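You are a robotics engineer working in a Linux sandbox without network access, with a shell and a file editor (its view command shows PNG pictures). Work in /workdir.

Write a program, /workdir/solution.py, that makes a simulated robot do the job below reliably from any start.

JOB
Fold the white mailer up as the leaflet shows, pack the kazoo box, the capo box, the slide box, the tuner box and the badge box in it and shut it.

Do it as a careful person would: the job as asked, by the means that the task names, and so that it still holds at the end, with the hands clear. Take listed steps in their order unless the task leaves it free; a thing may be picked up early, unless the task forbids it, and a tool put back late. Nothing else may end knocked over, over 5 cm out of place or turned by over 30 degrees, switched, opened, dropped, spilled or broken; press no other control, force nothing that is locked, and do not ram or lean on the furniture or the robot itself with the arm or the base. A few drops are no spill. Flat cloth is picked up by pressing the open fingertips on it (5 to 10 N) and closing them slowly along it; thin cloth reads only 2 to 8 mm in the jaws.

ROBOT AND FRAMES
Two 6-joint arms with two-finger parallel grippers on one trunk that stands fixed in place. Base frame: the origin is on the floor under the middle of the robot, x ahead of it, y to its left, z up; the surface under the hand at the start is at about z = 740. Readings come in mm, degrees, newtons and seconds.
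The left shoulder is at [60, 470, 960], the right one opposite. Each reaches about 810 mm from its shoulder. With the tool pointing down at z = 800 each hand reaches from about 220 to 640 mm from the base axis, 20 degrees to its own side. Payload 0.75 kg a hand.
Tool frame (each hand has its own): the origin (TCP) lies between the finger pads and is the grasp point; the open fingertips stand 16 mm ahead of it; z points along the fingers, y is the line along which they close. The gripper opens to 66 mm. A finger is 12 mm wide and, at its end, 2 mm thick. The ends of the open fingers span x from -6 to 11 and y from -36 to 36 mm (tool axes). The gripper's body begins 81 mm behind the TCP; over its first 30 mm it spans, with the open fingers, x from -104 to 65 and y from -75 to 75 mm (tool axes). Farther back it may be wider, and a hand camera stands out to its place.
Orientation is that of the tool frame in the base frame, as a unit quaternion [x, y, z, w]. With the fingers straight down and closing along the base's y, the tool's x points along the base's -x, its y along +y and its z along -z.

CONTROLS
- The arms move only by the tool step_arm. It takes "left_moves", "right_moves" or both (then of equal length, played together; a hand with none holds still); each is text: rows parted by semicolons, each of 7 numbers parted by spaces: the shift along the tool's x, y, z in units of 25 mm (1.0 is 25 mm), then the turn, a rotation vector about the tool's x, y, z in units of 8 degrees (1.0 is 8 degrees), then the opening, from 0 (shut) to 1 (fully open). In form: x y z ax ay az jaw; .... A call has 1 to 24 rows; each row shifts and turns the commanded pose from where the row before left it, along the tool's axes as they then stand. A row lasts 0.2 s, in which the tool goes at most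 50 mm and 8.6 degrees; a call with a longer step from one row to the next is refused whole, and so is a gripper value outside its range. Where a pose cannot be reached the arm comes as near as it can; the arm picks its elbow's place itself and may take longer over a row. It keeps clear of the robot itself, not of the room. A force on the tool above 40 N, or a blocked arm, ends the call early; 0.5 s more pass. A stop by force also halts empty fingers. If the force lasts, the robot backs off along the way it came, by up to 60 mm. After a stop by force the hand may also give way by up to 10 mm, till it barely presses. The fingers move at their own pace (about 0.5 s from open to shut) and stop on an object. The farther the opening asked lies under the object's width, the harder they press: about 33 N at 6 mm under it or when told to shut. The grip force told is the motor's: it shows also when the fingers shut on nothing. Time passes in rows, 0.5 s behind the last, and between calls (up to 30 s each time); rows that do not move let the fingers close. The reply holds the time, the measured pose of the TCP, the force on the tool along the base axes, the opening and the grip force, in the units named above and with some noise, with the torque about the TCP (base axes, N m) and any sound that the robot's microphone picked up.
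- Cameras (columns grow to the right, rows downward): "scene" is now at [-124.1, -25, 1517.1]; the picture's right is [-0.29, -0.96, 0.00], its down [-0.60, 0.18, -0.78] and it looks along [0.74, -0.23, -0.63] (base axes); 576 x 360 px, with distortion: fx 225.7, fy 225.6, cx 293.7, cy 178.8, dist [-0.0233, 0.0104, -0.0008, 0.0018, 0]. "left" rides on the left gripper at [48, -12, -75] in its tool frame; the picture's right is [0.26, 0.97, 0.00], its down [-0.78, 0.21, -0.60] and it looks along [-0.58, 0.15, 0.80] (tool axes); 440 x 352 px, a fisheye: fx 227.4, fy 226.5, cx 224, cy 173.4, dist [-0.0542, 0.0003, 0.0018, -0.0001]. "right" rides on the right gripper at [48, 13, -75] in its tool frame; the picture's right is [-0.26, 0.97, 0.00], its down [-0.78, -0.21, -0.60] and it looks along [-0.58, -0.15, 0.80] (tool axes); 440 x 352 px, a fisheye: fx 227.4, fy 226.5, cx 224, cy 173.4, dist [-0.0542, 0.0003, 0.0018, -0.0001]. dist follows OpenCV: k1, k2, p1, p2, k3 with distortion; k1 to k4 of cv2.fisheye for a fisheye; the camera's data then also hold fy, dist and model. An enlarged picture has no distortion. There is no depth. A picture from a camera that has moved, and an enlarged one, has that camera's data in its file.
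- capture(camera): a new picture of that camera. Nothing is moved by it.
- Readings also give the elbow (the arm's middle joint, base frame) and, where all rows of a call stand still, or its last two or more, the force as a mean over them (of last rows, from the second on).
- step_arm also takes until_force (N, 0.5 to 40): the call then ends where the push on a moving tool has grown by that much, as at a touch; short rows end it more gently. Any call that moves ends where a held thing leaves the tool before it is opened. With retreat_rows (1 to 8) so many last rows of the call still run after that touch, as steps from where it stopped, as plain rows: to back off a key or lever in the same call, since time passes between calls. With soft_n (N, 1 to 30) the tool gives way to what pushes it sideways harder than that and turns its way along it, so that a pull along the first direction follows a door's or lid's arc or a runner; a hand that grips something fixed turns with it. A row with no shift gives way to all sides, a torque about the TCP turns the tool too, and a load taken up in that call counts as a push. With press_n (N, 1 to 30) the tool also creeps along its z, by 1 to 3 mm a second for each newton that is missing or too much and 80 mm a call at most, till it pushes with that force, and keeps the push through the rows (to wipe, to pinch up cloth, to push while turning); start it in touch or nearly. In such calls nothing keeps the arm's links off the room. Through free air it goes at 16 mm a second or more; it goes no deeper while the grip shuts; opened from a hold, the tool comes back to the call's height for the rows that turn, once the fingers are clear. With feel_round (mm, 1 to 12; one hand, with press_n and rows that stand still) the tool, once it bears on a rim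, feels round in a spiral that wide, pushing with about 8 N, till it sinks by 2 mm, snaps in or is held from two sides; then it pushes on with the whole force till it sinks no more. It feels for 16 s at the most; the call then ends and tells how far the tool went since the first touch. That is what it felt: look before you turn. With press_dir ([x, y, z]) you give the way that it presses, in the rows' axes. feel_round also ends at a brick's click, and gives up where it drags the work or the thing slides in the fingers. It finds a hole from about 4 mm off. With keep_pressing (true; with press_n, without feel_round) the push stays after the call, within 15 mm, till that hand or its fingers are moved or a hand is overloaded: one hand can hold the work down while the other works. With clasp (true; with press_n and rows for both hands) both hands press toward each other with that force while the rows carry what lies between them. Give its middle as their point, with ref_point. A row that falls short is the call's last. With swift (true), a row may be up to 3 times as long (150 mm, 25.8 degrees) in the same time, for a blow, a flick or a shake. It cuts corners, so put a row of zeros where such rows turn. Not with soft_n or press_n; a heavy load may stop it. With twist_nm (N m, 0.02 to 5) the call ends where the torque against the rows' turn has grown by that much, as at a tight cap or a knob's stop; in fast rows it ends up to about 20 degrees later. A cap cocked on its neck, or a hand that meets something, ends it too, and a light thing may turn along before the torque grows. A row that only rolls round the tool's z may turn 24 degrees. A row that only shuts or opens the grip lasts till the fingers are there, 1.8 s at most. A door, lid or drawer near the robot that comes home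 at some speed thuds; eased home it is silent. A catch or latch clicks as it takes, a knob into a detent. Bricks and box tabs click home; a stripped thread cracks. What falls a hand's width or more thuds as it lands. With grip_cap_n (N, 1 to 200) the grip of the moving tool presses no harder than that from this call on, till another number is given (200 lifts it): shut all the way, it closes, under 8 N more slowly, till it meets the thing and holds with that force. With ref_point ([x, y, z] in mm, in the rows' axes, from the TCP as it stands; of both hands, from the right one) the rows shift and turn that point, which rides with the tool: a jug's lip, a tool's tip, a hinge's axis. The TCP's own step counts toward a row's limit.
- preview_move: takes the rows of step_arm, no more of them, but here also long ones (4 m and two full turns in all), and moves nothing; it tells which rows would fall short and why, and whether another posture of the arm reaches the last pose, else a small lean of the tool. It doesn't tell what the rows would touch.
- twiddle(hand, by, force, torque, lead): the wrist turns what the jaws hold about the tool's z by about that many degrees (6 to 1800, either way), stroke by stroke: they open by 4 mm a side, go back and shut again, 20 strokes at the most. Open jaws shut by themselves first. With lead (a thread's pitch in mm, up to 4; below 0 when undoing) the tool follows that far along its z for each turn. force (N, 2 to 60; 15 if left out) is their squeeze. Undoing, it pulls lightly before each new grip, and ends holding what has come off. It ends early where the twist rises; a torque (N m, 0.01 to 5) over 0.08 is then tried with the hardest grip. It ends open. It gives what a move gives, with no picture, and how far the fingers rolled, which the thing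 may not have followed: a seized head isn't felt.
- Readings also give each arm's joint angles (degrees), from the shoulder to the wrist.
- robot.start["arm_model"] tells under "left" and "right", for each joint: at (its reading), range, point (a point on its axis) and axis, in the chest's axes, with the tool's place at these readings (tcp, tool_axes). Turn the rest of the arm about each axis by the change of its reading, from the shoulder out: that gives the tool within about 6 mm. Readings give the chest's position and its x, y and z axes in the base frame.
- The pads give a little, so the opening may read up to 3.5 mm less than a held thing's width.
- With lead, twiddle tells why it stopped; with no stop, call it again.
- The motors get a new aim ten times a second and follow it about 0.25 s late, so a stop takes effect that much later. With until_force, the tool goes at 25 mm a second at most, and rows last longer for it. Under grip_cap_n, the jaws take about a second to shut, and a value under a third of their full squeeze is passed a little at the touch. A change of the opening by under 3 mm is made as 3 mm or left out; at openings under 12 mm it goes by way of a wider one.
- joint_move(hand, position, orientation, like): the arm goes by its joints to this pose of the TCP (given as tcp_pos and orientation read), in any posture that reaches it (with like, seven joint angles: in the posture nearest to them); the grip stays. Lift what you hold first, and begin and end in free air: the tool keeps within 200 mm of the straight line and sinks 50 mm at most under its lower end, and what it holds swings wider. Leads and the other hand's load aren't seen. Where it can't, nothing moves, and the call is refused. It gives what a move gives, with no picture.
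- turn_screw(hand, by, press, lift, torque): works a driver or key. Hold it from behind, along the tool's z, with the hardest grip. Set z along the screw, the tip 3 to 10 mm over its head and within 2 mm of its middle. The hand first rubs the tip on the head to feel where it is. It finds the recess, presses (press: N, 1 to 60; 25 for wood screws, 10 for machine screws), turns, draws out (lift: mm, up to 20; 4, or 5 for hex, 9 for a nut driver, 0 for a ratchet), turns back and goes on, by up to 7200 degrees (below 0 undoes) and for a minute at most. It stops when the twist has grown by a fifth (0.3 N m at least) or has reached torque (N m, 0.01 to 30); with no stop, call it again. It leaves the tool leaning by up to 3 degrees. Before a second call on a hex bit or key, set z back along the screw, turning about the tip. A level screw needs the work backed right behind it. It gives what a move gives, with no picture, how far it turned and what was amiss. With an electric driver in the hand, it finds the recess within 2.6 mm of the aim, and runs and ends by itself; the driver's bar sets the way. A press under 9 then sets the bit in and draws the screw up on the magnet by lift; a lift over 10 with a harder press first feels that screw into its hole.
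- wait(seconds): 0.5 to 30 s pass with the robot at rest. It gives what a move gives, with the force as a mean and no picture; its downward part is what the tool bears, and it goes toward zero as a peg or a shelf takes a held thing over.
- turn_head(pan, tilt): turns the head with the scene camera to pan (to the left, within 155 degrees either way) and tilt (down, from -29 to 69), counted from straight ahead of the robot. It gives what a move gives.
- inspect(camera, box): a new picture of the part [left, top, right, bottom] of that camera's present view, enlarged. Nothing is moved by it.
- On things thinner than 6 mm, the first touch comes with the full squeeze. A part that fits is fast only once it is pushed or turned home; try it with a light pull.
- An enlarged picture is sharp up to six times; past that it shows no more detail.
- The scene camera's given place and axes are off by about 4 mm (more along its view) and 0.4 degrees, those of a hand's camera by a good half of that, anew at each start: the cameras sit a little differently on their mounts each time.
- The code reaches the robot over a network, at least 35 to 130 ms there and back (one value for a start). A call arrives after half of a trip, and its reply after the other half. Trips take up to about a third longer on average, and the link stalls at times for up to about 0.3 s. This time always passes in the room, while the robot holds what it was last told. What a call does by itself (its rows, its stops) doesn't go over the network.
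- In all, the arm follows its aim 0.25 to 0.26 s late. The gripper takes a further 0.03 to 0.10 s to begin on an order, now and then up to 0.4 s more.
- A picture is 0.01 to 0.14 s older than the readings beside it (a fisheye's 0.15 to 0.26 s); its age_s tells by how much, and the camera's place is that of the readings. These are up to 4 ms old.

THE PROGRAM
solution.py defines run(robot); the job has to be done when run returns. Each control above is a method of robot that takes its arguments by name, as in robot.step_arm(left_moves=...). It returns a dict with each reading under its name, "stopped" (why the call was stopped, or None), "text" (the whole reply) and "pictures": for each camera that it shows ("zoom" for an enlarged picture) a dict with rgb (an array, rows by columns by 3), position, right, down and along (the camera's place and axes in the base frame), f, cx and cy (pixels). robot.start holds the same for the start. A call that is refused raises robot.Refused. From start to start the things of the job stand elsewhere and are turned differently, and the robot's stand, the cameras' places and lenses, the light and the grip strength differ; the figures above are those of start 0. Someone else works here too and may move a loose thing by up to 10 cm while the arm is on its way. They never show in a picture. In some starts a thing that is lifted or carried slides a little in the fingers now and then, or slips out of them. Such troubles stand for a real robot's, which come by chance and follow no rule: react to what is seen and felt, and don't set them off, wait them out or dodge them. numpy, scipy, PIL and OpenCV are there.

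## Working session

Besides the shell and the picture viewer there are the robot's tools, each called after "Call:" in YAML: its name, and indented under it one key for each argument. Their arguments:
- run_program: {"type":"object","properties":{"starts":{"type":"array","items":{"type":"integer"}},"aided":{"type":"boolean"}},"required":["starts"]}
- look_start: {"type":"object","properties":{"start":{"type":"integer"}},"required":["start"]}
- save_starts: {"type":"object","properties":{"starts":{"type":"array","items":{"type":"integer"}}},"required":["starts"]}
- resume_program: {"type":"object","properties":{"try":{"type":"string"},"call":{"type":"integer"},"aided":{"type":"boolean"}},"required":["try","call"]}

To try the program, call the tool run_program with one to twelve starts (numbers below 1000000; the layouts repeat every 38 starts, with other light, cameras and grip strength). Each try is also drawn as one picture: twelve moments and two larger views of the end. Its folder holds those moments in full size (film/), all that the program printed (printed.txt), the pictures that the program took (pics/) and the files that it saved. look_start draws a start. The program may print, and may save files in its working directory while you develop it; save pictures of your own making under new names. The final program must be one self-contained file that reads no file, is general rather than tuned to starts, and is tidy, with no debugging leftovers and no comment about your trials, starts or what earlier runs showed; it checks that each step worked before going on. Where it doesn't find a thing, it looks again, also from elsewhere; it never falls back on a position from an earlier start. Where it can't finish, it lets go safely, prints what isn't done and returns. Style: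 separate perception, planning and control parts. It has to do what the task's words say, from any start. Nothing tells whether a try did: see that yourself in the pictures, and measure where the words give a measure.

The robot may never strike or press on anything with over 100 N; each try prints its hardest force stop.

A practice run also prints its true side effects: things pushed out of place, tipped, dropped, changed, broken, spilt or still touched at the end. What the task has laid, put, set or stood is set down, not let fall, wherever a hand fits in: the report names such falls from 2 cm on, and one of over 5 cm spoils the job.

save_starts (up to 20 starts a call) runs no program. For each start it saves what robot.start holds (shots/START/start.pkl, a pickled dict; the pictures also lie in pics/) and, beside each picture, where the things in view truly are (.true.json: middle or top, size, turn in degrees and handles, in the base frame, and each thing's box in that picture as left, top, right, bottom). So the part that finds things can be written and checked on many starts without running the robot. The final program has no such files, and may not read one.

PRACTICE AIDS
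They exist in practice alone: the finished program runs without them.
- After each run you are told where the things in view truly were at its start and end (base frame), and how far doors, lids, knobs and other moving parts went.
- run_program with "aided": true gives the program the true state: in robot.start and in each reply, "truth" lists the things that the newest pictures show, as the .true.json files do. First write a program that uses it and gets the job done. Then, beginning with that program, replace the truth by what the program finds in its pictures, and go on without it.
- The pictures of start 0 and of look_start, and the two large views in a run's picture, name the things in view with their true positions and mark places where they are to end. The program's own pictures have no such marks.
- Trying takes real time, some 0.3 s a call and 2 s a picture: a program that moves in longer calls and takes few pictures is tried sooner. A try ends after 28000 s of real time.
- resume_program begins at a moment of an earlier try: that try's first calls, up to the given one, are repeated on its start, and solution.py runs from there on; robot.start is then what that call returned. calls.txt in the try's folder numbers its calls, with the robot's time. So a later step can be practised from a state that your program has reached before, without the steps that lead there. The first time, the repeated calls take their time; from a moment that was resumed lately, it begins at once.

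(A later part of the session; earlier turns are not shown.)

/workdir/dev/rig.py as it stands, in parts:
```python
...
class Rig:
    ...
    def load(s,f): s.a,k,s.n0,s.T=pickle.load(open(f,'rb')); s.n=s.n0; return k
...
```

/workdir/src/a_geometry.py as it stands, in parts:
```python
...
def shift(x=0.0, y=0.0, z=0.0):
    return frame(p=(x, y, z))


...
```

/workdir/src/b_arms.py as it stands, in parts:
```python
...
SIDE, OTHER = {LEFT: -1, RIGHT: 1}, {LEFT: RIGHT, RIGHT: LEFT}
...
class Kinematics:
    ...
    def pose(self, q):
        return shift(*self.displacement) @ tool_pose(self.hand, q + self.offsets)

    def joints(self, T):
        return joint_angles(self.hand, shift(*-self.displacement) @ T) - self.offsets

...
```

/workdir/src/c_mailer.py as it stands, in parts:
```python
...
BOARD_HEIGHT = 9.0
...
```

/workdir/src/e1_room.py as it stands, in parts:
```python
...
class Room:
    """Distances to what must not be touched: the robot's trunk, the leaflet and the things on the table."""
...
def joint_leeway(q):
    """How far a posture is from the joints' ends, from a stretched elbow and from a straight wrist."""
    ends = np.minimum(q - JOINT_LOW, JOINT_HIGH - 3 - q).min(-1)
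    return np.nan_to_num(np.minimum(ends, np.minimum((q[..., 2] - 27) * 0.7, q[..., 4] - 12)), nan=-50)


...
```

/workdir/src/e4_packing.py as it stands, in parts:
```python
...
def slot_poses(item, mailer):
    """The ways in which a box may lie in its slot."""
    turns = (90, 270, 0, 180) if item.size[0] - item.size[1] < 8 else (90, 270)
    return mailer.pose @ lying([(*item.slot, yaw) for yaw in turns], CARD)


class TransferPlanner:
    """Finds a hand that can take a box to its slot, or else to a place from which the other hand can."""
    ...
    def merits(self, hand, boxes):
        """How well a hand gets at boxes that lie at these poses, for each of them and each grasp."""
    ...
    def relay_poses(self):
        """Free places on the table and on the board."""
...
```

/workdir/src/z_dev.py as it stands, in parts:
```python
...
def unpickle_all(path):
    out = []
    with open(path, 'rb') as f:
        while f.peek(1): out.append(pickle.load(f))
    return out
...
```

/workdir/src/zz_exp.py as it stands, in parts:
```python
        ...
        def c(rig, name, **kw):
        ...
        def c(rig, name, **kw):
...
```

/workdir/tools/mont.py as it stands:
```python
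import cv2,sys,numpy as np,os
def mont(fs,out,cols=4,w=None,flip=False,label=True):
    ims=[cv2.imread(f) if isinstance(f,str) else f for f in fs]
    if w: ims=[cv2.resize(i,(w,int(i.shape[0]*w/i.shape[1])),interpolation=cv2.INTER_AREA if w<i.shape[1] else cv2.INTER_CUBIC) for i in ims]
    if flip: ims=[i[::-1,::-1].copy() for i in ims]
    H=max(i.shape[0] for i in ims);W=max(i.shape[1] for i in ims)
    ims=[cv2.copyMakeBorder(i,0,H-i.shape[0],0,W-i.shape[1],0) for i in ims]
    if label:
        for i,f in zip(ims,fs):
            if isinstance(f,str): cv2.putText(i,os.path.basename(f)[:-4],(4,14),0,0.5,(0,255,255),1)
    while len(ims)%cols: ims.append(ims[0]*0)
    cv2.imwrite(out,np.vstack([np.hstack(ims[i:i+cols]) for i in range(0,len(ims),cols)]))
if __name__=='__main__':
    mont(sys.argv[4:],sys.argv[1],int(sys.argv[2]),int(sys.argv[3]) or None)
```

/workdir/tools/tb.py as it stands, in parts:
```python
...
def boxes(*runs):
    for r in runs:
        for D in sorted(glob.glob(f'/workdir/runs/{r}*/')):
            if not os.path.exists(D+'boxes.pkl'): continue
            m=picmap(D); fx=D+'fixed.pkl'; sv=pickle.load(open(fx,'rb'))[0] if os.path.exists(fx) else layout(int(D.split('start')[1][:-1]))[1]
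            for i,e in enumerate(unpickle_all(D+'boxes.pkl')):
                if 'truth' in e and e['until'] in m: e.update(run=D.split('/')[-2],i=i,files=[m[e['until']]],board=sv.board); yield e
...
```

Call:
run_program:
  starts: [0,6,11,21]
  aided: true

```text
start 0: the program ran to its end; ended at 1342 s after 841 calls; force stops 1, the hardest at 40 N; side effects: none; picture: runs/082_start0/film.png
truly, at the start (base frame, mm): white mailer middle [492.0, -301.0, 741.0], turned -165.0 degrees; kazoo box middle [610.0, 35.0, 760.0], turned -129.0 degrees; white mailer inside top [492.0, -303.0, 743.0], turned -165.0 degrees; capo box middle [556.0, 84.0, 759.0], turned -136.0 degrees; slide box middle [501.0, 133.0, 761.0], turned -127.0 degrees; tuner box middle [473.0, 217.0, 760.0], turned -135.0 degrees; badge box middle [414.0, 151.0, 758.0], turned -128.0 degrees; white mailer right front ear middle [333.0, -222.0, 741.0], turned to -0.0 degrees (shut 90.0, open 0.0); white mailer inner wall middle [446.0, -130.0, 741.0], turned to -0.0 degrees (shut 90.0, open 0.0); white mailer wall top middle [453.0, -158.0, 741.0], turned to -0.0 degrees (shut 90.0, open 0.0); white mailer front wall middle [461.0, -187.0, 741.0], turned to -0.0 degrees (shut 90.0, open 0.0); order board middle [522.0, 114.0, 744.0], turned -132.0 degrees; white mailer right side middle [363.0, -335.0, 741.0], turned to 0.0 degrees (shut 90.0, open 0.0); white mailer left front ear middle [590.0, -153.0, 741.0], turned to -0.0 degrees (shut 90.0, open 0.0); white mailer right back ear middle [393.0, -449.0, 741.0], turned to 0.0 degrees (shut 90.0, open 0.0); white mailer left side middle [620.0, -267.0, 741.0], turned to 0.0 degrees (shut 90.0, open 0.0)
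truly, at the end (base frame, mm): white mailer middle [458.0, -153.0, 741.0], turned -177.0 degrees; kazoo box middle [610.0, 36.0, 760.0], turned -129.0 degrees; white mailer inside top [458.0, -155.0, 743.0], turned -177.0 degrees; capo box middle [556.0, 84.0, 759.0], turned -136.0 degrees; slide box middle [501.0, 133.0, 761.0], turned -127.0 degrees; tuner box middle [473.0, 217.0, 760.0], turned -135.0 degrees; badge box middle [414.0, 151.0, 758.0], turned -128.0 degrees; white mailer lid flap middle [474.0, -440.0, 871.0], turned to 70.3 degrees (shut 90.0, open 0.0); white mailer right lid wing middle [367.0, -366.0, 828.0], turned to 88.4 degrees (shut 90.0, open 0.0); white mailer lid middle [470.0, -367.0, 808.0], turned to -0.8 degrees (shut 90.0, open 0.0); white mailer left lid wing middle [572.0, -355.0, 828.0], turned to 89.1 degrees (shut 90.0, open 0.0); white mailer right back ear middle [385.0, -246.0, 769.0], turned to 88.4 degrees (shut 90.0, open 0.0); white mailer back wall middle [464.0, -268.0, 754.0], turned to 29.0 degrees (shut 90.0, open 0.0)
truly, parts that move: white mailer right front ear turns from 90 (shut) to 0 (open) degrees: -0 at the start, -3.8 to 114.3 on the way, 89.6 at the end; white mailer inner wall turns from 90 (shut) to 0 (open) degrees: -0 at the start, -1.4 to 109.8 on the way, 99.6 at the end; white mailer wall top turns from 90 (shut) to 0 (open) degrees: -0 at the start, -0 to 86.7 on the way, 79.5 at the end; white mailer front wall turns from 90 (shut) to 0 (open) degrees: -0 at the start, -0.2 to 90.6 on the way, 89.6 at the end; white mailer right side turns from 90 (shut) to 0 (open) degrees: 0 at the start, 0 to 136.4 on the way, 88.8 at the end; white mailer left front ear turns from 90 (shut) to 0 (open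) degrees: -0 at the start, -3.4 to 118.3 on the way, 89.6 at the end; white mailer right back ear turns from 90 (shut) to 0 (open) degrees: 0 at the start, -3.9 to 123.6 on the way, 88.4 at the end; white mailer left side turns from 90 (shut) to 0 (open) degrees: 0 at the start, 0 to 136.8 on the way, 88.7 at the end
STOP call 250 stopped in row 1 (right hand): the force on the tool passed its limit at 40 N (the readings are from after the
Setback: stopped in row 1 (right hand): the force on the tool passed its limit at 40 N (the reading.
Setback: the kazoo box is out of reach.
Setback: the kazoo box is out of reach.
Setback: the kazoo box is out of reach.
Setback: the kazoo box is out of reach.
Setback: the kazoo box is out of reach.
Setback: the kazoo box is out of reach.
Setback: the kazoo box is out of reach.
Setback: the kazoo box is out of reach.
Stopping: one attempt after the other has failed. Not done: packing, lid.

start 6: the program ran to its end; ended at 1699 s after 1004 calls; force stops 2, the hardest at 40 N; side effects: none; picture: runs/082_start6/film.png
truly, at the start (base frame, mm): white mailer middle [302.0, -416.0, 741.0], turned 156.0 degrees; kazoo box middle [217.0, 66.0, 760.0], turned 102.0 degrees; white mailer inside top [301.0, -418.0, 743.0], turned 156.0 degrees; capo box middle [289.0, 77.0, 759.0], turned 95.0 degrees; slide box middle [361.0, 88.0, 761.0], turned 104.0 degrees; tuner box middle [444.0, 56.0, 760.0], turned 96.0 degrees; badge box middle [430.0, 143.0, 758.0], turned 103.0 degrees; white mailer front wall middle [350.0, -308.0, 741.0], turned to -0.0 degrees (shut 90.0, open 0.0); order board middle [333.0, 84.0, 744.0], turned 99.0 degrees; white mailer wall top middle [362.0, -281.0, 741.0], turned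 to -0.0 degrees (shut 90.0, open 0.0); white mailer inner wall middle [374.0, -254.0, 741.0], turned to 0.0 degrees (shut 90.0, open 0.0); white mailer left front ear middle [471.0, -363.0, 741.0], turned to -0.0 degrees (shut 90.0, open 0.0); white mailer right front ear middle [228.0, -255.0, 741.0], turned to -0.0 degrees (shut 90.0, open 0.0); white mailer left side middle [423.0, -471.0, 741.0], turned to 0.0 degrees (shut 90.0, open 0.0); white mailer right side middle [180.0, -362.0, 741.0], turned to 0.0 degrees (shut 90.0, open 0.0); mailer leaflet middle [619.0, -315.0, 873.0], turned -74.0 degrees
truly, at the end (base frame, mm): white mailer middle [360.0, -270.0, 741.0], turned -176.0 degrees; kazoo box middle [217.0, 66.0, 760.0], turned 102.0 degrees; white mailer inside top [360.0, -272.0, 743.0], turned -176.0 degrees; capo box middle [289.0, 77.0, 759.0], turned 95.0 degrees; slide box middle [361.0, 88.0, 761.0], turned 104.0 degrees; tuner box middle [444.0, 56.0, 760.0], turned 96.0 degrees; badge box middle [430.0, 143.0, 758.0], turned 103.0 degrees; white mailer lid flap middle [381.0, -562.0, 864.0], turned to 67.4 degrees (shut 90.0, open 0.0); white mailer right lid wing middle [272.0, -487.0, 824.0], turned to 86.3 degrees (shut 90.0, open 0.0); white mailer lid middle [376.0, -486.0, 804.0], turned to -1.3 degrees (shut 90.0, open 0.0); white mailer left lid wing middle [478.0, -472.0, 824.0], turned to 88.0 degrees (shut 90.0, open 0.0); white mailer right back ear middle [289.0, -365.0, 769.0], turned to 87.1 degrees (shut 90.0, open 0.0); white mailer back wall middle [368.0, -385.0, 754.0], turned to 27.5 degrees (shut 90.0, open 0.0); white mailer left back ear middle [444.0, -353.0, 769.0], turned to 89.0 degrees (shut 90.0, open 0.0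); white mailer right side middle [253.0, -278.0, 768.0], turned to 88.7 degrees (shut 90.0, open 0.0); white mailer left side middle [467.0, -262.0, 768.0], turned to 88.7 degrees (shut 90.0, open 0.0)
truly, parts that move: white mailer front wall turns from 90 (shut) to 0 (open) degrees: -0 at the start, -0.2 to 90.5 on the way, 89.5 at the end; white mailer wall top turns from 90 (shut) to 0 (open) degrees: -0 at the start, -0.1 to 92.8 on the way, 80.3 at the end; white mailer inner wall turns from 90 (shut) to 0 (open) degrees: 0 at the start, -1.3 to 108.3 on the way, 98.8 at the end; white mailer left front ear turns from 90 (shut) to 0 (open) degrees: -0 at the start, -15.4 to 117.9 on the way, 89.6 at the end; white mailer right front ear turns from 90 (shut) to 0 (open) degrees: -0 at the start, -8 to 117.4 on the way, 89.6 at the end; white mailer left side turns from 90 (shut) to 0 (open) degrees: 0 at the start, 0 to 143 on the way, 88.7 at the end; white mailer right side turns from 90 (shut) to 0 (open) degrees: 0 at the start, 0 to 139.9 on the way, 88.7 at the end; white mailer back wall turns from 90 (shut) to 0 (open) degrees: -0 at the start, -0.7 to 28.3 on the way, 27.5 at the end
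STOP call 313 stopped in row 2 (right hand): the force on the tool passed its limit at 40 N (the readings are from after the
Setback: the near wall stands at 50 degrees only.
STOP call 332 stopped in row 18 (right hand): the force on the tool passed its limit at 40 N (the readings are from after th
Setback: stopped in row 18 (right hand): the force on the tool passed its limit at 40 N (the readin.
STOP call 895 right hand out of reach, approached as far as the arm can: row 3 (row 3: the arm would meet the robot's body; 
Setback: out of reach.
STOP call 910 right hand out of reach, approached as far as the arm can: row 3 (row 3: the arm would meet the robot's body; 
Setback: out of reach.
STOP call 925 right hand out of reach, approached as far as the arm can: row 3 (row 3: the arm would meet the robot's body; 
Setback: out of reach.
STOP call 940 right hand out of reach, approached as far as the arm can: row 3 (row 3: the arm would meet the robot's body; 
Setback: out of reach.
STOP call 955 right hand out of reach, approached as far as the arm can: row 3 (row 3: the arm would meet the robot's body; 
Setback: out of reach.
STOP call 970 right hand out of reach, approached as far as the arm can: row 3 (row 3: the arm would meet the robot's body; 
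Setback: out of reach.
STOP call 985 right hand out of reach, approached as far as the arm can: row 3 (row 3: the arm would meet the robot's body; 
Setback: out of reach.
STOP call 1000 right hand out of reach, approached as far as the arm can: row 3 (row 3: the arm would meet the robot's body; 
Setback: out of reach.
Stopping: one attempt after the other has failed. Not done: packing, lid.

start 11: the program ran to its end; ended at 1104 s after 606 calls; force stops 2, the hardest at 41 N; side effects: fanbox is still touched; fanbox inner is still touched; picture: runs/082_start11/film.png
truly, at the start (base frame, mm): white mailer middle [455.0, -205.0, 741.0], turned 173.0 degrees; kazoo box middle [346.0, 184.0, 760.0], turned 80.0 degrees; white mailer inside top [455.0, -206.0, 743.0], turned 173.0 degrees; capo box middle [417.0, 167.0, 759.0], turned 72.0 degrees; slide box middle [488.0, 149.0, 761.0], turned 82.0 degrees; tuner box middle [553.0, 89.0, 760.0], turned 74.0 degrees; badge box middle [573.0, 174.0, 758.0], turned 81.0 degrees; white mailer right side middle [323.0, -188.0, 741.0], turned to 0.0 degrees (shut 90.0, open 0.0); white mailer right front ear middle [338.0, -71.0, 741.0], turned to -0.0 degrees (shut 90.0, open 0.0); order board middle [461.0, 156.0, 744.0], turned 77.0 degrees; white mailer front wall middle [470.0, -87.0, 741.0], turned to -0.0 degrees (shut 90.0, open 0.0); white mailer right back ear middle [309.0, -304.0, 741.0], turned to 0.0 degrees (shut 90.0, open 0.0); white mailer wall top middle [474.0, -58.0, 741.0], turned to -0.0 degrees (shut 90.0, open 0.0); white mailer inner wall middle [478.0, -28.0, 741.0], turned to -0.0 degrees (shut 90.0, open 0.0); white mailer back wall middle [441.0, -322.0, 741.0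], turned to -0.0 degrees (shut 90.0, open 0.0); white mailer left side middle [588.0, -221.0, 741.0], turned to 0.0 degrees (shut 90.0, open 0.0)
truly, at the end (base frame, mm): white mailer middle [237.0, -658.0, 1049.0], turned 180.0 degrees; kazoo box middle [346.0, 184.0, 760.0], turned 80.0 degrees; white mailer inside top [236.0, -660.0, 1051.0], turned 180.0 degrees; capo box middle [417.0, 167.0, 759.0], turned 72.0 degrees; slide box middle [488.0, 149.0, 761.0], turned 82.0 degrees; tuner box middle [553.0, 89.0, 760.0], turned 74.0 degrees; badge box middle [573.0, 174.0, 758.0], turned 81.0 degrees; white mailer left front ear middle [315.0, -569.0, 1073.0], turned to 89.9 degrees (shut 90.0, open 0.0); white mailer front wall middle [237.0, -566.0, 1071.0], turned to 90.5 degrees (shut 90.0, open 0.0); white mailer inner wall middle [237.0, -572.0, 1075.0], turned to 119.5 degrees (shut 90.0, open 0.0); white mailer wall top middle [236.0, -567.0, 1099.0], turned to 60.1 degrees (shut 90.0, open 0.0); white mailer left side middle [344.0, -658.0, 1078.0], turned to 88.0 degrees (shut 90.0, open 0.0); white mailer right front ear middle [159.0, -568.0, 1070.0], turned to 89.9 degrees (shut 90.0, open 0.0); white mailer right side middle [129.0, -656.0, 1074.0], turned to 88.0 degrees (shut 90.0, open 0.0); white mailer left back ear middle [316.0, -756.0, 1084.0], turned to 68.4 degrees (shut 90.0, open 0.0); white mailer back wall middle [236.0, -777.0, 1055.0], turned to -2.6 degrees (shut 90.0, open 0.0)
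truly, parts that move: white mailer right side turns from 90 (shut) to 0 (open) degrees: 0 at the start, 0 to 144.6 on the way, 88 at the end; white mailer right front ear turns from 90 (shut) to 0 (open) degrees: -0 at the start, -17.2 to 125.7 on the way, 89.9 at the end; white mailer front wall turns from 90 (shut) to 0 (open) degrees: -0 at the start, -0.2 to 91.6 on the way, 90.5 at the end; white mailer right back ear turns from 90 (shut) to 0 (open) degrees: 0 at the start, -17.3 to 122.1 on the way, 74.2 at the end; white mailer wall top turns from 90 (shut) to 0 (open) degrees: -0 at the start, -0.1 to 61.6 on the way, 60.1 at the end; white mailer inner wall turns from 90 (shut) to 0 (open) degrees: -0 at the start, -0 to 124.3 on the way, 119.5 at the end; white mailer back wall turns from 90 (shut) to 0 (open) degrees: -0 at the start, -2.6 to 2.3 on the way, -2.6 at the end; white mailer left side turns from 90 (shut) to 0 (open) degrees: 0 at the start, 0 to 139.9 on the way, 88 at the end
STOP call 251 stopped in row 2 (right hand): the force on the tool passed its limit at 41 N (the readings are from after the
Setback: stopped in row 2 (right hand): the force on the tool passed its limit at 41 N (the reading.
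STOP call 282 stopped in row 2 (right hand): the force on the tool passed its limit at 40 N (the readings are from after the
Setback: stopped in row 2 (right hand): the force on the tool passed its limit at 40 N (the reading.
Setback: the mailer is not to be seen.
Setback: the mailer is not to be seen.
Setback: the mailer is not to be seen.
Setback: the mailer is not to be seen.
Setback: the mailer is not to be seen.
Setback: the mailer is not to be seen.
Setback: the mailer is not to be seen.
Setback: the mailer is not to be seen.
Stopping: one attempt after the other has failed. Not done: front wall, latch, far wing, near wing, flap, back wall, packing, lid.

start 21: the program ran to its end; ended at 1288 s after 737 calls; force stops 0; side effects: none; picture: runs/082_start21/film.png
truly, at the start (base frame, mm): white mailer middle [374.0, -350.0, 741.0], turned 154.0 degrees; kazoo box middle [401.0, 201.0, 760.0], turned 9.0 degrees; white mailer inside top [373.0, -352.0, 743.0], turned 154.0 degrees; capo box middle [408.0, 129.0, 759.0], turned 2.0 degrees; slide box middle [415.0, 56.0, 761.0], turned 11.0 degrees; tuner box middle [379.0, -25.0, 760.0], turned 3.0 degrees; badge box middle [467.0, -16.0, 758.0], turned 10.0 degrees; order board middle [412.0, 84.0, 744.0], turned 6.0 degrees; white mailer right front ear middle [305.0, -186.0, 741.0], turned to -0.0 degrees (shut 90.0, open 0.0); white mailer front wall middle [425.0, -244.0, 741.0], turned to -0.0 degrees (shut 90.0, open 0.0); white mailer wall top middle [438.0, -217.0, 741.0], turned to -0.0 degrees (shut 90.0, open 0.0); white mailer inner wall middle [451.0, -190.0, 741.0], turned to -0.0 degrees (shut 90.0, open 0.0); white mailer right side middle [254.0, -292.0, 741.0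], turned to 0.0 degrees (shut 90.0, open 0.0); orange cloth middle [607.0, 144.0, 757.0], its own corners [[582.0, 241.0, 741.0], [616.0, 168.0, 741.0], [694.0, 56.0, 741.0], [521.0, 135.0, 741.0]], 29% lying open; white mailer left front ear middle [545.0, -302.0, 741.0], turned to -0.0 degrees (shut 90.0, open 0.0); mailer leaflet middle [670.0, -249.0, 873.0], turned -88.0 degrees
truly, at the end (base frame, mm): white mailer middle [402.0, -270.0, 741.0], turned -171.0 degrees; kazoo box middle [401.0, 201.0, 760.0], turned 9.0 degrees; white mailer inside top [403.0, -272.0, 743.0], turned -171.0 degrees; capo box middle [408.0, 129.0, 759.0], turned 2.0 degrees; slide box middle [415.0, 56.0, 761.0], turned 11.0 degrees; tuner box middle [379.0, -25.0, 760.0], turned 3.0 degrees; badge box middle [467.0, -16.0, 758.0], turned 10.0 degrees; white mailer right lid wing middle [317.0, -521.0, 742.0], turned to 0.2 degrees (shut 90.0, open 0.0); white mailer right back ear middle [334.0, -379.0, 773.0], turned to 71.8 degrees (shut 90.0, open 0.0); white mailer lid middle [438.0, -499.0, 741.0], turned to 0.0 degrees (shut 90.0, open 0.0); white mailer lid flap middle [455.0, -606.0, 742.0], turned to 0.0 degrees (shut 90.0, open 0.0); white mailer back wall middle [421.0, -387.0, 741.0], turned to -0.0 degrees (shut 90.0, open 0.0); white mailer right side middle [292.0, -287.0, 768.0], turned to 79.2 degrees (shut 90.0, open 0.0); white mailer left back ear middle [503.0, -353.0, 775.0], turned to 73.3 degrees (shut 90.0, open 0.0); white mailer left lid wing middle [560.0, -483.0, 742.0], turned to 0.2 degrees (shut 90.0, open 0.0)
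truly, parts that move: white mailer right front ear turns from 90 (shut) to 0 (open) degrees: -0 at the start, -13 to 119.6 on the way, 79.1 at the end; white mailer front wall turns from 90 (shut) to 0 (open) degrees: -0 at the start, -0.2 to 90.6 on the way, 52 at the end; white mailer wall top turns from 90 (shut) to 0 (open) degrees: -0 at the start, -0.1 to 73.2 on the way, 34.6 at the end; white mailer inner wall turns from 90 (shut) to 0 (open) degrees: -0 at the start, -1.3 to 112.8 on the way, 54.2 at the end; white mailer right side turns from 90 (shut) to 0 (open) degrees: 0 at the start, 0 to 140.6 on the way, 79.2 at the end; white mailer left front ear turns from 90 (shut) to 0 (open) degrees: -0 at the start, -1.9 to 120.2 on the way, 77.8 at the end; white mailer left side turns from 90 (shut) to 0 (open) degrees: 0 at the start, 0 to 135.6 on the way, 74.2 at the end; white mailer right back ear turns from 90 (shut) to 0 (open) degrees: 0 at the start, -13.2 to 114.4 on the way, 71.8 at the end
Setback: the front wall stands at 52 degrees only.
Setback: the front wall stands at 57 degrees only.
Setback: the front wall stands at 58 degrees only.
Setback: the front wall stands at 59 degrees only.
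Setback: the front wall stands at 58 degrees only.
Setback: the front wall stands at 58 degrees only.
Setback: the front wall stands at 59 degrees only.
Setback: the front wall stands at 58 degrees only.
Stopping: one attempt after the other has failed. Not done: front wall, latch, far wing, near wing, flap, back wall, packing, lid.
```

```bash
cd /workdir/runs; cut -c1-170 082_start0/notes.txt | head -190 | grep -v "^  level"
```

```text
  look 58 (496,-305,195.3)  
calibrated right True [ 0.   0.4 -0.4  1.  -1.2 -2.2] @59 14 views 0.22 px [228.7 223.2 204.1]
  look 106 (496,-305,195.3)  
calibrated left True [-1.1 -0.3  0.1  2.1 -0.6 -2.9] @107 14 views 0.21 px [253.6 250.3 236.7]
move_mailer [ 530.  -375.   195.3] @107 t=185
  look 109 (496,-305,195.1)  
  look 118 (525,-359,195.6)  
fold near wall @119 t=205
  look 121 (525,-359,195.8)  
  touch rise -0.1 push 27 reads 28 in 3
  look 145 (523,-359,195.7) nw=14 
fold near wall @146 t=236
  touch rise -1.3 push 23 reads 26 in 3
  look 160 (528,-358,195.7) nw=32 
fold near wall @161 t=262
  touch rise -1.1 push 19 reads 21 in 2
  look 172 (536,-356,195.3) nw=51 
fold near wall @173 t=287
  touch rise -1.1 push 16 reads 18 in 2
  look 187 (541,-355,195.3) nw=76 
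move_mailer [ 440. -375.  172.] @188 t=313
  look 196 (438,-375,172.5)  
fold far wall @197 t=329
  look 200 (438,-375,172.2)  
  touch rise -1.6 push 28 reads 29 in 4
  look 223 (429,-373,172.0) fw=14 
  hand 225 far wall 13 -> 12 true 14
fold far wall @225 t=366
  touch rise -1.7 push 20 reads 22 in 2
  look 238 (418,-371,170.9) fw=30 
  hand 240 far wall 30 -> 29 true 30
fold far wall @240 t=390
  touch rise -1.7 push 18 reads 22 in 2
STOP call 250 stopped in row 1 (right hand): the force on the tool passed its limit at 40 N (the readings are from after the
SETBACK stopped in row 1 (right hand): the force on the tool passed its limit at 40 N (the reading
let_go @251 t=410
  look 258 (369,-357,171.7) fw=41 x5 ERR [1.1 0.4 0.1] {'fw': -12}
move_mailer [ 440. -375.  172.] @259 t=419
  look 261 (369,-357,171.7)  ERR [1.  0.5 0. ] {'fw': -12}
  look 270 (438,-375,171.4)  ERR [ 1.3 -0.5  0. ] {'fw': -12}
fold far wall @271 t=442
  look 273 (438,-375,171.3)  ERR [ 1.4 -0.6  0.2] {'fw': -11}
  touch rise -1.7 push 21 reads 22 in 3
  look 285 (435,-375,171.3) fw=59 
  hand 287 far wall 59 -> 59 true 59
fold far wall @287 t=470
  touch rise -1.5 push 14 reads 17 in 2
  look 301 (426,-376,172.4) fw=77 
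  hand 303 far wall 77 -> 77 true 77
fold_ear far front ear @303 t=496
  look 306 (426,-376,172.5)  
  look 316 (435,-385,176.8) ffe=76 
fold_ear far back ear @317 t=530
  look 320 (435,-385,176.6)  
  look 332 (449,-374,170.3) fbe=74 
fold_ear near front ear @333 t=561
  look 335 (449,-374,170.5)  
  look 347 (427,-387,162.1) nfe=72 
move_mailer [ 455. -270.  190.] @348 t=590
  look 350 (427,-387,162.2)  
  look 362 (453,-268,190.2)  
fold_ear near back ear @363 t=611
  look 365 (453,-268,190.4)  
  look 377 (433,-254,198.8) nbe=72 
move_mailer [ 455. -270.  190.] @378 t=638
  look 380 (433,-254,198.7)  
  look 391 (454,-269,190.2)  
fold wall top @392 t=659
  look 394 (454,-269,190.3)  ERR [ 1.4  0.5 -0.3] {'wt': 5}
  touch rise -0.6 push 22 reads 26 in 2
  look 415 (456,-274,191.1) wt=11 
fold wall top @416 t=692
  touch rise -1.5 push 18 reads 21 in 3
  look 430 (459,-280,191.0) wt=14 iw=1 
fold wall top @431 t=719
  touch rise -1.5 push 20 reads 25 in 2
  look 444 (460,-283,191.6) wt=22 iw=3 
roll_front_wall @445 t=747
  look 449 (460,-283,191.8)  
  look 462 (447,-202,189.3) FW=60 wt=46 iw=10 nw=72 nfe=78 ffe=80 
  look 469 (447,-199,189.2) FW=90 wt=85 iw=16 nw=89 nfe=90 fw=92 ffe=108 unclear ERR [ 1.  -0.3  0.1] {'nfe': 12, 'ffe': -18}
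tuck_in @470 t=796
heard 486 click, click
  look 492 (452,-208,188.7) wt=79 iw=100 fw=89 ffe=90 
fold far wing @493 t=841
  look 495 (452,-208,188.6)  
  touch rise -1.7 push 27 reads 31 in 3
  look 518 (448,-208,188.6) fwg=19 
  hand 520 far wing 19 -> 17 true 19
fold far wing @520 t=875
  touch rise -2.2 push 20 reads 23 in 2
  look 533 (443,-209,188.4) fwg=40 
  hand 535 far wing 40 -> 37 true 40
fold far wing @535 t=902
  touch rise -2.7 push 19 reads 22 in 2
  look 549 (444,-208,188.3) fwg=68 
  hand 551 far wing 66 -> 67 true 68
fold far wing @551 t=931
  touch rise -1.9 push 16 reads 18 in 2
  look 564 (442,-208,187.9) fwg=89 
  hand 566 far wing 89 -> 89 true 89
move_mailer [ 470. -165.  190.] @566 t=957
  look 568 (442,-208,187.9)  
  look 578 (468,-165,189.5)  
fold near wing @579 t=975
  look 581 (468,-165,189.6)  
  touch rise -0.4 push 25 reads 27 in 3
  look 606 (467,-166,189.5) nwg=19 
fold near wing @607 t=1009
  touch rise -1.0 push 20 reads 23 in 3
  look 621 (468,-165,189.5) nwg=41 
fold near wing @622 t=1036
  touch rise -1.2 push 14 reads 22 in 2
  look 635 (473,-163,190.3) nwg=61 
fold near wing @636 t=1064
  touch rise -1.0 push 18 reads 19 in 2
  look 649 (479,-161,190.5) nwg=88 
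fold flap @650 t=1091
  look 652 (479,-161,190.5)  
  touch rise -1.1 push 23 reads 26 in 3
  look 675 (480,-157,190.1) fl=18 
fold flap @676 t=1124
  touch rise -1.6 push 21 reads 24 in 3
  look 690 (478,-154,190.2) fl=36 ERR [1.3 0.8 0.1] {'fl': -5}
move_mailer [ 455. -165.  184.] @691 t=1149
  look 694 (478,-154,190.1)  
  look 705 (452,-166,184.0)  
fold flap @706 t=1171
  look 709 (452,-166,184.1)  ERR [1.4 0.4 0.1] {'fl': -5}
  touch rise -1.4 push 19 reads 24 in 3
  look 724 (453,-166,184.0) fl=60 
fold flap @725 t=1206
  touch rise -1.3 push 17 reads 23 in 3
  look 739 (453,-163,184.1) fl=77 
raise_back_wall @740 t=1230
  look 744 (453,-163,184.1)  
  look 752 (456,-163,183.8)  
lift_lid @765 t=1279
  look 785 (461,-158,183.4) bw=29 fl=70 nbe=88 fbe=88 
pack_next @787 t=1326
  box 788 kazoo box  [611.  32.  51. 749.] 0.86 err 1.3 [-1.2  0.2  0. ]
  box 789 capo box  [557.  81.  44. 749.] 0.85 err 1.2 [-0.8  0.8  0. ]
  box 790 slide box  [502. 129.  53. 749.] 0.85 err 0.7 [-0.6 -0.   0. ]
  box 791 tuner box  [474. 212.  45. 749.] 0.87 err 0.8 [-0.6 -0.1  0. ]
  box 792 badge box  [416. 147. 142. 749.] 0.82 err 0.5 [-0.2  0.4  0. ]
SETBACK the kazoo box is out of reach
let_go @792 t=1326
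  look 793 (461,-158,183.4)  
pack_next @794 t=1326
  box 795 kazoo box  [611.  32.  51. 749.] 0.85 err 1.3 [-1.2  0.2  0. ]
  box 796 capo box  [557.  81.  44. 749.] 0.84 err 1.2 [-0.8  0.8  0. ]
  box 797 slide box  [502. 129.  53. 749.] 0.85 err 0.8 [-0.6 -0.   0. ]
  box 798 tuner box  [474. 212.  45. 749.] 0.86 err 0.8 [-0.6 -0.1  0. ]
  box 799 badge box  [416. 147.  52. 749.] 0.82 err 0.5 [-0.2  0.4  0. ]
SETBACK the kazoo box is out of reach
let_go @799 t=1326
  look 800 (461,-158,183.4)  
pack_next @801 t=1326
  box 802 kazoo box  [611.  32.  51. 749.] 0.86 err 0.8 [-0.7  0.2  0. ]
  box 803 capo box  [557.  81.  44. 749.] 0.84 err 1.2 [-0.8  0.8  0. ]
  box 804 slide box  [502. 129.  53. 749.] 0.85 err 0.7 [-0.6 -0.   0. ]
  box 805 tuner box  [474. 212.  45. 749.] 0.87 err 0.8 [-0.6 -0.1  0. ]
  box 806 badge box  [416. 147. 142. 749.] 0.82 err 0.5 [-0.2  0.4  0. ]
SETBACK the kazoo box is out of reach
let_go @806 t=1326
  look 807 (461,-158,183.4)  
pack_next @808 t=1326
  box 809 kazoo box  [611.  32.  51. 749.] 0.85 err 1.0 [-0.7  0.2  0. ]
  box 810 capo box  [557.  81.  44. 749.] 0.84 err 1.2 [-0.8  0.8  0. ]
  box 811 slide box  [502. 129.  53. 749.] 0.85 err 0.7 [-0.6 -0.   0. ]
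  box 812 tuner box  [474. 212.  45. 749.] 0.86 err 0.8 [-0.6 -0.1  0. ]
  box 813 badge box  [416. 147. 142. 749.] 0.82 err 0.6 [-0.2  0.4  0. ]
SETBACK the kazoo box is out of reach
let_go @813 t=1326
  look 814 (461,-158,183.4)  
pack_next @815 t=1326
  box 816 kazoo box  [611.  32.  51. 749.] 0.85 err 0.8 [-0.7  0.2  0. ]
  box 817 capo box  [557.  81.  44. 749.] 0.84 err 1.2 [-0.8  0.8  0. ]
  box 818 slide box  [502. 129.  53. 749.] 0.85 err 0.7 [-0.6 -0.   0. ]
  box 819 tuner box  [474. 212.  45. 749.] 0.86 err 0.8 [-0.6 -0.1  0. ]
  box 820 badge box  [416. 147.  52. 749.] 0.82 err 0.5 [-0.2  0.4  0. ]
SETBACK the kazoo box is out of reach
let_go @820 t=1326
  look 821 (461,-158,183.4)  
```

```bash
cd /workdir/tools; export OMP_NUM_THREADS=1; cat > ck.py <<'E'
from S import *
def ck(run, call=None):
    D=f'/workdir/runs/{run}/'; C=unpickle_all(D+'ck.pkl'); n,state,arms,clicks,dev=[c for c in C if call is None or c[0]==call][-1]
    sv,scene=pickle.load(open(D+'fixed.pkl','rb'))
    class W: pass
    w=W(); w.__dict__.update(state); w.arms=arms; w.kin={h:a.kinematics for h,a in arms.items()}; w.survey=sv; w.scene=scene; w.clicks=clicks; w.dev=dev; w.n=n
    return w
E
cat > /tmp/a.py <<'E'
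from ck import *
w=ck('082_start0'); room=Room(w.survey,BOARD_HEIGHT); print(w.survey.leaflet, w.mailer.place)
b=w.boxes['kazoo box']; P=TransferPlanner(w.kin,room,w.survey,w.mailer,b,[o for o in w.boxes.values() if o is not b])
print(P.leans)
for h in SIDE:
    print(h,'take',P.merits(h,b.pose[None])[0]); print('put',P.merits(h,slot_poses(b.item,w.mailer)))
    poses=b.pose@P.grasps; print('leeway',joint_leeway(w.kin[h].joints(poses)), joint_leeway(w.kin[h].joints(shift(z=72)@poses)))
print(len(P.relay_poses()))
E
PYTHONPATH=$PYTHONPATH:. python3 /tmp/a.py; cd ../runs; grep -v "^  level" 082_start6/notes.txt | cut -c1-150 | awk 'NR>=28 && NR<=66'; grep -n "pack_next" -A16 082_start6/notes.txt | head -24 | cut -c1-220
```

```text
[ 895.9 -248.4 -103.3] [ 462.1 -157.3  183.3]
[  0   0  12  12 -12 -12  24  24 -24 -24  35  35 -35 -35  45  45 -45 -45  54  54 -54 -54]
left take [-50.  -50.  -50.7 -50.7 -50.7 -50.7 -51.4 -51.4 -51.4 -51.4 -52.1 -52.1 -52.1 -52.1 -52.7 -52.7 -52.7 -52.7 -53.2 -53.2 -53.2 -53.2]
put [[-50.  -50.  -50.7 -50.7 -50.7 -50.7 -51.4 -51.4 -51.4 -51.4 -52.1 -52.1 -52.1 -52.1 -52.7 -52.7 -52.7 -52.7 -53.2 -53.2 -53.2 -53.2]
 [-50.  -50.  -50.7 -50.7 -50.7 -50.7 -51.4 -51.4 -51.4 -51.4 -52.1 -52.1 -52.1 -52.1 -52.7 -52.7 -52.7 -52.7 -53.2 -53.2 -53.2 -53.2]]
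leeway [-50. -50. -50. -50. -50. -50. -50. -50. -50. -50. -50. -50. -50. -50. -50. -50. -50. -50. -50. -50. -50. -50.] [-50. -50. -50. -50. -50. -50. -50. -50. -50. -50. -50. -50. -50. -50. -50. -50. -50. -50. -50. -50. -50. -50.]
right take [-50.  -50.  -50.7 -50.7 -50.7 -50.7 -51.4 -51.4 -51.4 -51.4 -52.1 -52.1 -52.1 -52.1 -16.2 -10.2 -52.7 -52.7 -19.7 -11.7 -53.2 -53.2]
put [[  0.2   0.2  -0.5  -0.5   0.9   0.9 -51.4 -51.4  -2.4  -2.4 -52.1 -52.1  -3.4  -3.4 -52.7 -52.7 -19.9  -4.6 -53.2 -53.2 -14.6 -11.1]
 [  0.2   0.2   0.9   0.9  -0.5  -0.5  -2.4  -2.4 -51.4 -51.4  -3.4  -3.4 -52.1 -52.1  -4.6 -19.9 -52.7 -52.7 -11.1 -14.6 -53.2 -53.2]]
leeway [-50.  -50.  -50.  -50.  -50.  -50.  -50.  -50.  -50.  -50.  -50.  -50.  -50.  -50.   -2.8  -1.9 -50.  -50.    0.6   0.8 -50.  -50. ] [-50.  -50.  -50.  -50.  -50.  -50.  -50.  -50.  -50.  -50.  -50.  -50.  -50.  -50.    4.9   5.8 -50.  -50.    6.8   5.8 -50.  -50. ]
6
fold near wall @214 t=324
  look 216 (404,-402,188.4)  
  touch rise -0.1 push 25 reads 28 in 3
  look 239 (408,-402,188.9) nw=12 unclear ERR [ 0.6 -0.4 -0.1] {'wt': -5}
  look 242 (408,-402,189.0)  unclear 
move_mailer [ 395. -384.  188.] @243 t=366
  look 245 (408,-402,188.7) ffe=4 
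  look 255 (395,-386,188.7) ffe=-0 
fold near wall @256 t=388
  look 258 (395,-386,189.0)  ERR [ 0.1  0.2 -0.1] {'wt': -8}
  touch rise -1.6 push 19 reads 24 in 3
  look 271 (405,-383,188.8) nw=28 unclear ERR [-0.6 -0.3 -0.1] {'wt': -8}
  look 274 (405,-383,188.8)  unclear 
move_mailer [ 389.  -379.5  190. ] @275 t=423
  look 277 (405,-383,188.5) ffe=4 
  look 288 (392,-381,190.1) ffe=-0 ERR [-0.3  0.5  0.3] {'FW': 4}
fold near wall @289 t=453
  look 291 (392,-381,190.4)  ERR [-0.2  0.5 -0.1] {'FW': 4, 'wt': -7}
  touch rise -1.1 push 26 reads 21 in 4
  look 304 (403,-381,189.4) nw=50 ERR [-0.   0.5 -0.1] {'FW': 4, 'wt': -8}
fold near wall @305 t=485
  touch rise -0.5 push 19 reads 19 in 2
STOP call 313 stopped in row 2 (right hand): the force on the tool passed its limit at 40 N (the readings are from after the
  look 317 (401,-381,189.5)  ERR [ 0.2  0.4 -0.1] {'FW': 4, 'wt': -9}
SETBACK the near wall stands at 50 degrees only
let_go @318 t=505
  look 320 (401,-381,189.5)  
fold near wall @321 t=513
  look 323 (401,-381,189.5)  ERR [ 0.1  0.5 -0.1] {'FW': 4, 'wt': -9}
  touch rise -0.5 push 18 reads 19 in 2
STOP call 332 stopped in row 18 (right hand): the force on the tool passed its limit at 40 N (the readings are from after th
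SETBACK stopped in row 18 (right hand): the force on the tool passed its limit at 40 N (the readin
let_go @333 t=543
  look 337 (404,-380,189.8) nw=76 nbe=-1 
move_mailer [ 365. -375.  190.] @338 t=554
  look 340 (404,-380,189.8)  
  look 349 (366,-374,190.3)  
fold_ear far front ear @350 t=587
  look 352 (366,-374,190.1)  ERR [ 0.1 -0.1 -0. ] {'wt': -5}
167:pack_next @867 t=1484
168-  box 869 kazoo box  [208.  61. 101. 749.] 0.62 0.00 0.62 0.61 0.00 0.58 0.30 0.00 0.00 0.00 0.59 0.44 0.72 err 3.7 [-1.7 -2.8  0. ]
169-  box 887 capo box  [282.  77.  95. 749.] 0.80 err 1.6 [0.4 1.5 0. ]
170-  box 889 slide box  [355.  88. 106. 749.] 0.74 err 3.3 [0.7 2.1 0. ]
171-  box 890 tuner box  [438.  56.  95. 749.] 0.83 err 2.9 [1.  1.9 0. ]
172-  box 891 badge box  [425. 143. 102. 749.] 0.84 err 2.8 [1.6 1.8 0. ]
173-  box 894 kazoo box right [208.  67. 102. 749.] 0.81 err 3.3 [-1.6  2.7  0. ]
174-  pick kazoo box right lean 12 to [ 422.2 -271.4  274.1] tray
175-STOP call 895 right hand out of reach, approached as far as the arm can: row 3 (row 3: the arm would meet the robot's body; 
176-SETBACK out of reach
177-let_go @896 t=1528
178-  look 900 (353,-272,184.2)  
179:pack_next @901 t=1537
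180-  box 902 kazoo box  [210.  66. 101. 749.] 0.61 err 1.8 [0.1 1.5 0. ]
181-  box 903 capo box  [282.  77.  95. 749.] 0.80 err 1.5 [-0.1  1.5  0. ]
182-  box 904 slide box  [355.  88. 104. 749.] 0.71 err 1.8 [0.7 1.6 0. ]
183-  box 905 tuner box  [437.  56.  95. 749.] 0.85 err 1.8 [0.5 1.4 0. ]
184-  box 906 badge box  [424. 143.  12. 749.] 0.84 err 2.5 [1.1 1.8 0. ]
185-  box 909 kazoo box right [207.  69. 101. 749.] 0.75 err 6.0 [-2.8  4.9  0. ]
186-  pick kazoo box right lean 12 to [ 422.4 -271.6  274.2] tray
187-STOP call 910 right hand out of reach, approached as far as the arm can: row 3 (row 3: the arm would meet the robot's body; 
188-SETBACK out of reach
189-let_go @911 t=1550
190-  look 915 (353,-272,184.2)  
```

```bash
cd /workdir/runs; grep -v "^  level" 082_start11/notes.txt | cut -c1-150 | grep -n -B7 -A4 "STOP"; grep -v "^  level" 082_start11/notes.txt | cut -c1-190 | grep -A14 "roll_front"; echo ======; grep -v "^  level" 082_start21/notes.txt | cut -c1-190 | grep -B3 -A24 -m1 "roll_front"
```

```text
27-  look 212 (359,-210,172.5) fw=78 
28-  hand 214 far wall 75 -> 76 true 78
29-move_mailer [ 470. -405.  190.] @214 t=352
30-  look 226 (472,-405,190.0)  
31-fold near wall @227 t=373
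32-  look 230 (472,-405,190.4)  
33-  touch rise -1.2 push 26 reads 27 in 3
34:STOP call 251 stopped in row 2 (right hand): the force on the tool passed its limit at 41 N (the readings are from after the
35-SETBACK stopped in row 2 (right hand): the force on the tool passed its limit at 41 N (the reading
36-let_go @252 t=405
37-  look 256 (476,-404,190.4) nw=14 
38-fold near wall @257 t=414
39-  look 259 (476,-404,190.4)  
40-  touch rise -1.6 push 23 reads 22 in 3
41-  look 271 (482,-403,190.6) nw=29 
42-fold near wall @272 t=444
43-  touch rise -1.5 push 23 reads 22 in 3
44:STOP call 282 stopped in row 2 (right hand): the force on the tool passed its limit at 40 N (the readings are from after the
45-SETBACK stopped in row 2 (right hand): the force on the tool passed its limit at 40 N (the reading
46-let_go @283 t=464
47-  look 287 (500,-401,189.9) nw=40 
48-fold near wall @288 t=473
roll_front_wall @459 t=777
  look 474 (401,-204,187.5) FW=65 wt=17 iw=34 nw=75 nfe=81 ffe=81 ERR [-2.1 -0.2  0.2] {'wt': -8}
  look 481 (400,-200,187.8) FW=91 wt=20 iw=74 nw=92 nfe=92 fw=80 ffe=99 unclear ERR [ 1.1 -0.9 -0.2] {'FW': -5, 'nfe': -20, 'ffe': -9}
tuck_in @482 t=823
  look 529 (411,-244,188.4) wt=61 iw=118 bw=-2 nw=88 nfe=90 fw=88 ffe=90 LOST x5 ERR [-9.2 43.  -0.8] {} tilt 3
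  look 535 (237,-657,180.4)  LOST x5 ERR [164.  456.2   7.2] {} tilt 3
SETBACK the mailer is not to be seen
let_go @536 t=916
  look 540 (236,-657,180.4)  LOST x5 ERR [165.  456.2   7.2] {} tilt 3
  look 545 (235,-657,180.4)  LOST x5 ERR [166.  456.2   7.2] {} tilt 3
let_go @546 t=916
  look 550 (235,-657,180.4)  LOST x5 ERR [166.  456.2   7.2] {} tilt 3
  look 555 (235,-657,180.4)  LOST x5 ERR [166.  456.2   7.2] {} tilt 3
let_go @556 t=916
  look 560 (235,-657,180.4)  LOST x5 ERR [166.  456.2   7.2] {} tilt 3
======
move_mailer [ 404.  -295.5  188. ] @397 t=693
  look 399 (444,-363,174.0)  
  look 411 (404,-296,187.6)  
roll_front_wall @412 t=716
  look 426 (394,-215,185.2) FW=61 wt=50 iw=8 nw=75 nfe=80 ffe=79 
  look 433 (395,-213,185.7) FW=90 wt=69 iw=31 nw=92 nfe=90 fw=90 ffe=115 unclear ERR [ 1.1  0.  -0.3] {'nfe': -13, 'ffe': -25}
tuck_in @434 t=761
  look 480 (398,-232,185.2) FW=52 wt=42 iw=63 nw=79 nfe=79 fw=78 ffe=78 unclear ERR [ 0.7  0.4 -0.2] {'ffe': 12}
  look 483 (398,-232,185.2)  
SETBACK the front wall stands at 52 degrees only
let_go @490 t=848
  look 491 (398,-232,185.2)  
roll_front_wall @492 t=848
  look 495 (398,-232,185.5)  
  look 505 (394,-232,185.3) FW=70 wt=37 iw=58 nw=75 nfe=91 ffe=87 ERR [ 1.8 -0.7 -0.2] {'nfe': -12}
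  look 511 (396,-255,187.3) FW=58 iw=57 nw=79 nfe=81 ffe=79 unclear ERR [ 2.2 -0.1 -0.5] {'nfe': 10, 'ffe': 11} tilt 1
SETBACK the front wall stands at 57 degrees only
let_go @513 t=886
  look 519 (396,-257,187.5) FW=52 nfe=79 fw=76 
roll_front_wall @526 t=906
  look 529 (396,-257,187.8)  
  look 539 (394,-257,187.7) FW=70 nw=74 nfe=86 ffe=86 
  look 545 (395,-281,190.3) FW=58 nw=79 nfe=81 ffe=79 unclear ERR [ 2.5 -0.2 -0.9] {'nbe': -71, 'ffe': 11} tilt 1
SETBACK the front wall stands at 58 degrees only
let_go @546 t=945
  look 552 (395,-283,190.1) FW=52 nfe=79 
roll_front_wall @558 t=966
  look 562 (395,-283,190.2)  ERR [ 1.3 -0.1 -0.3] {'ffe': 12}
```

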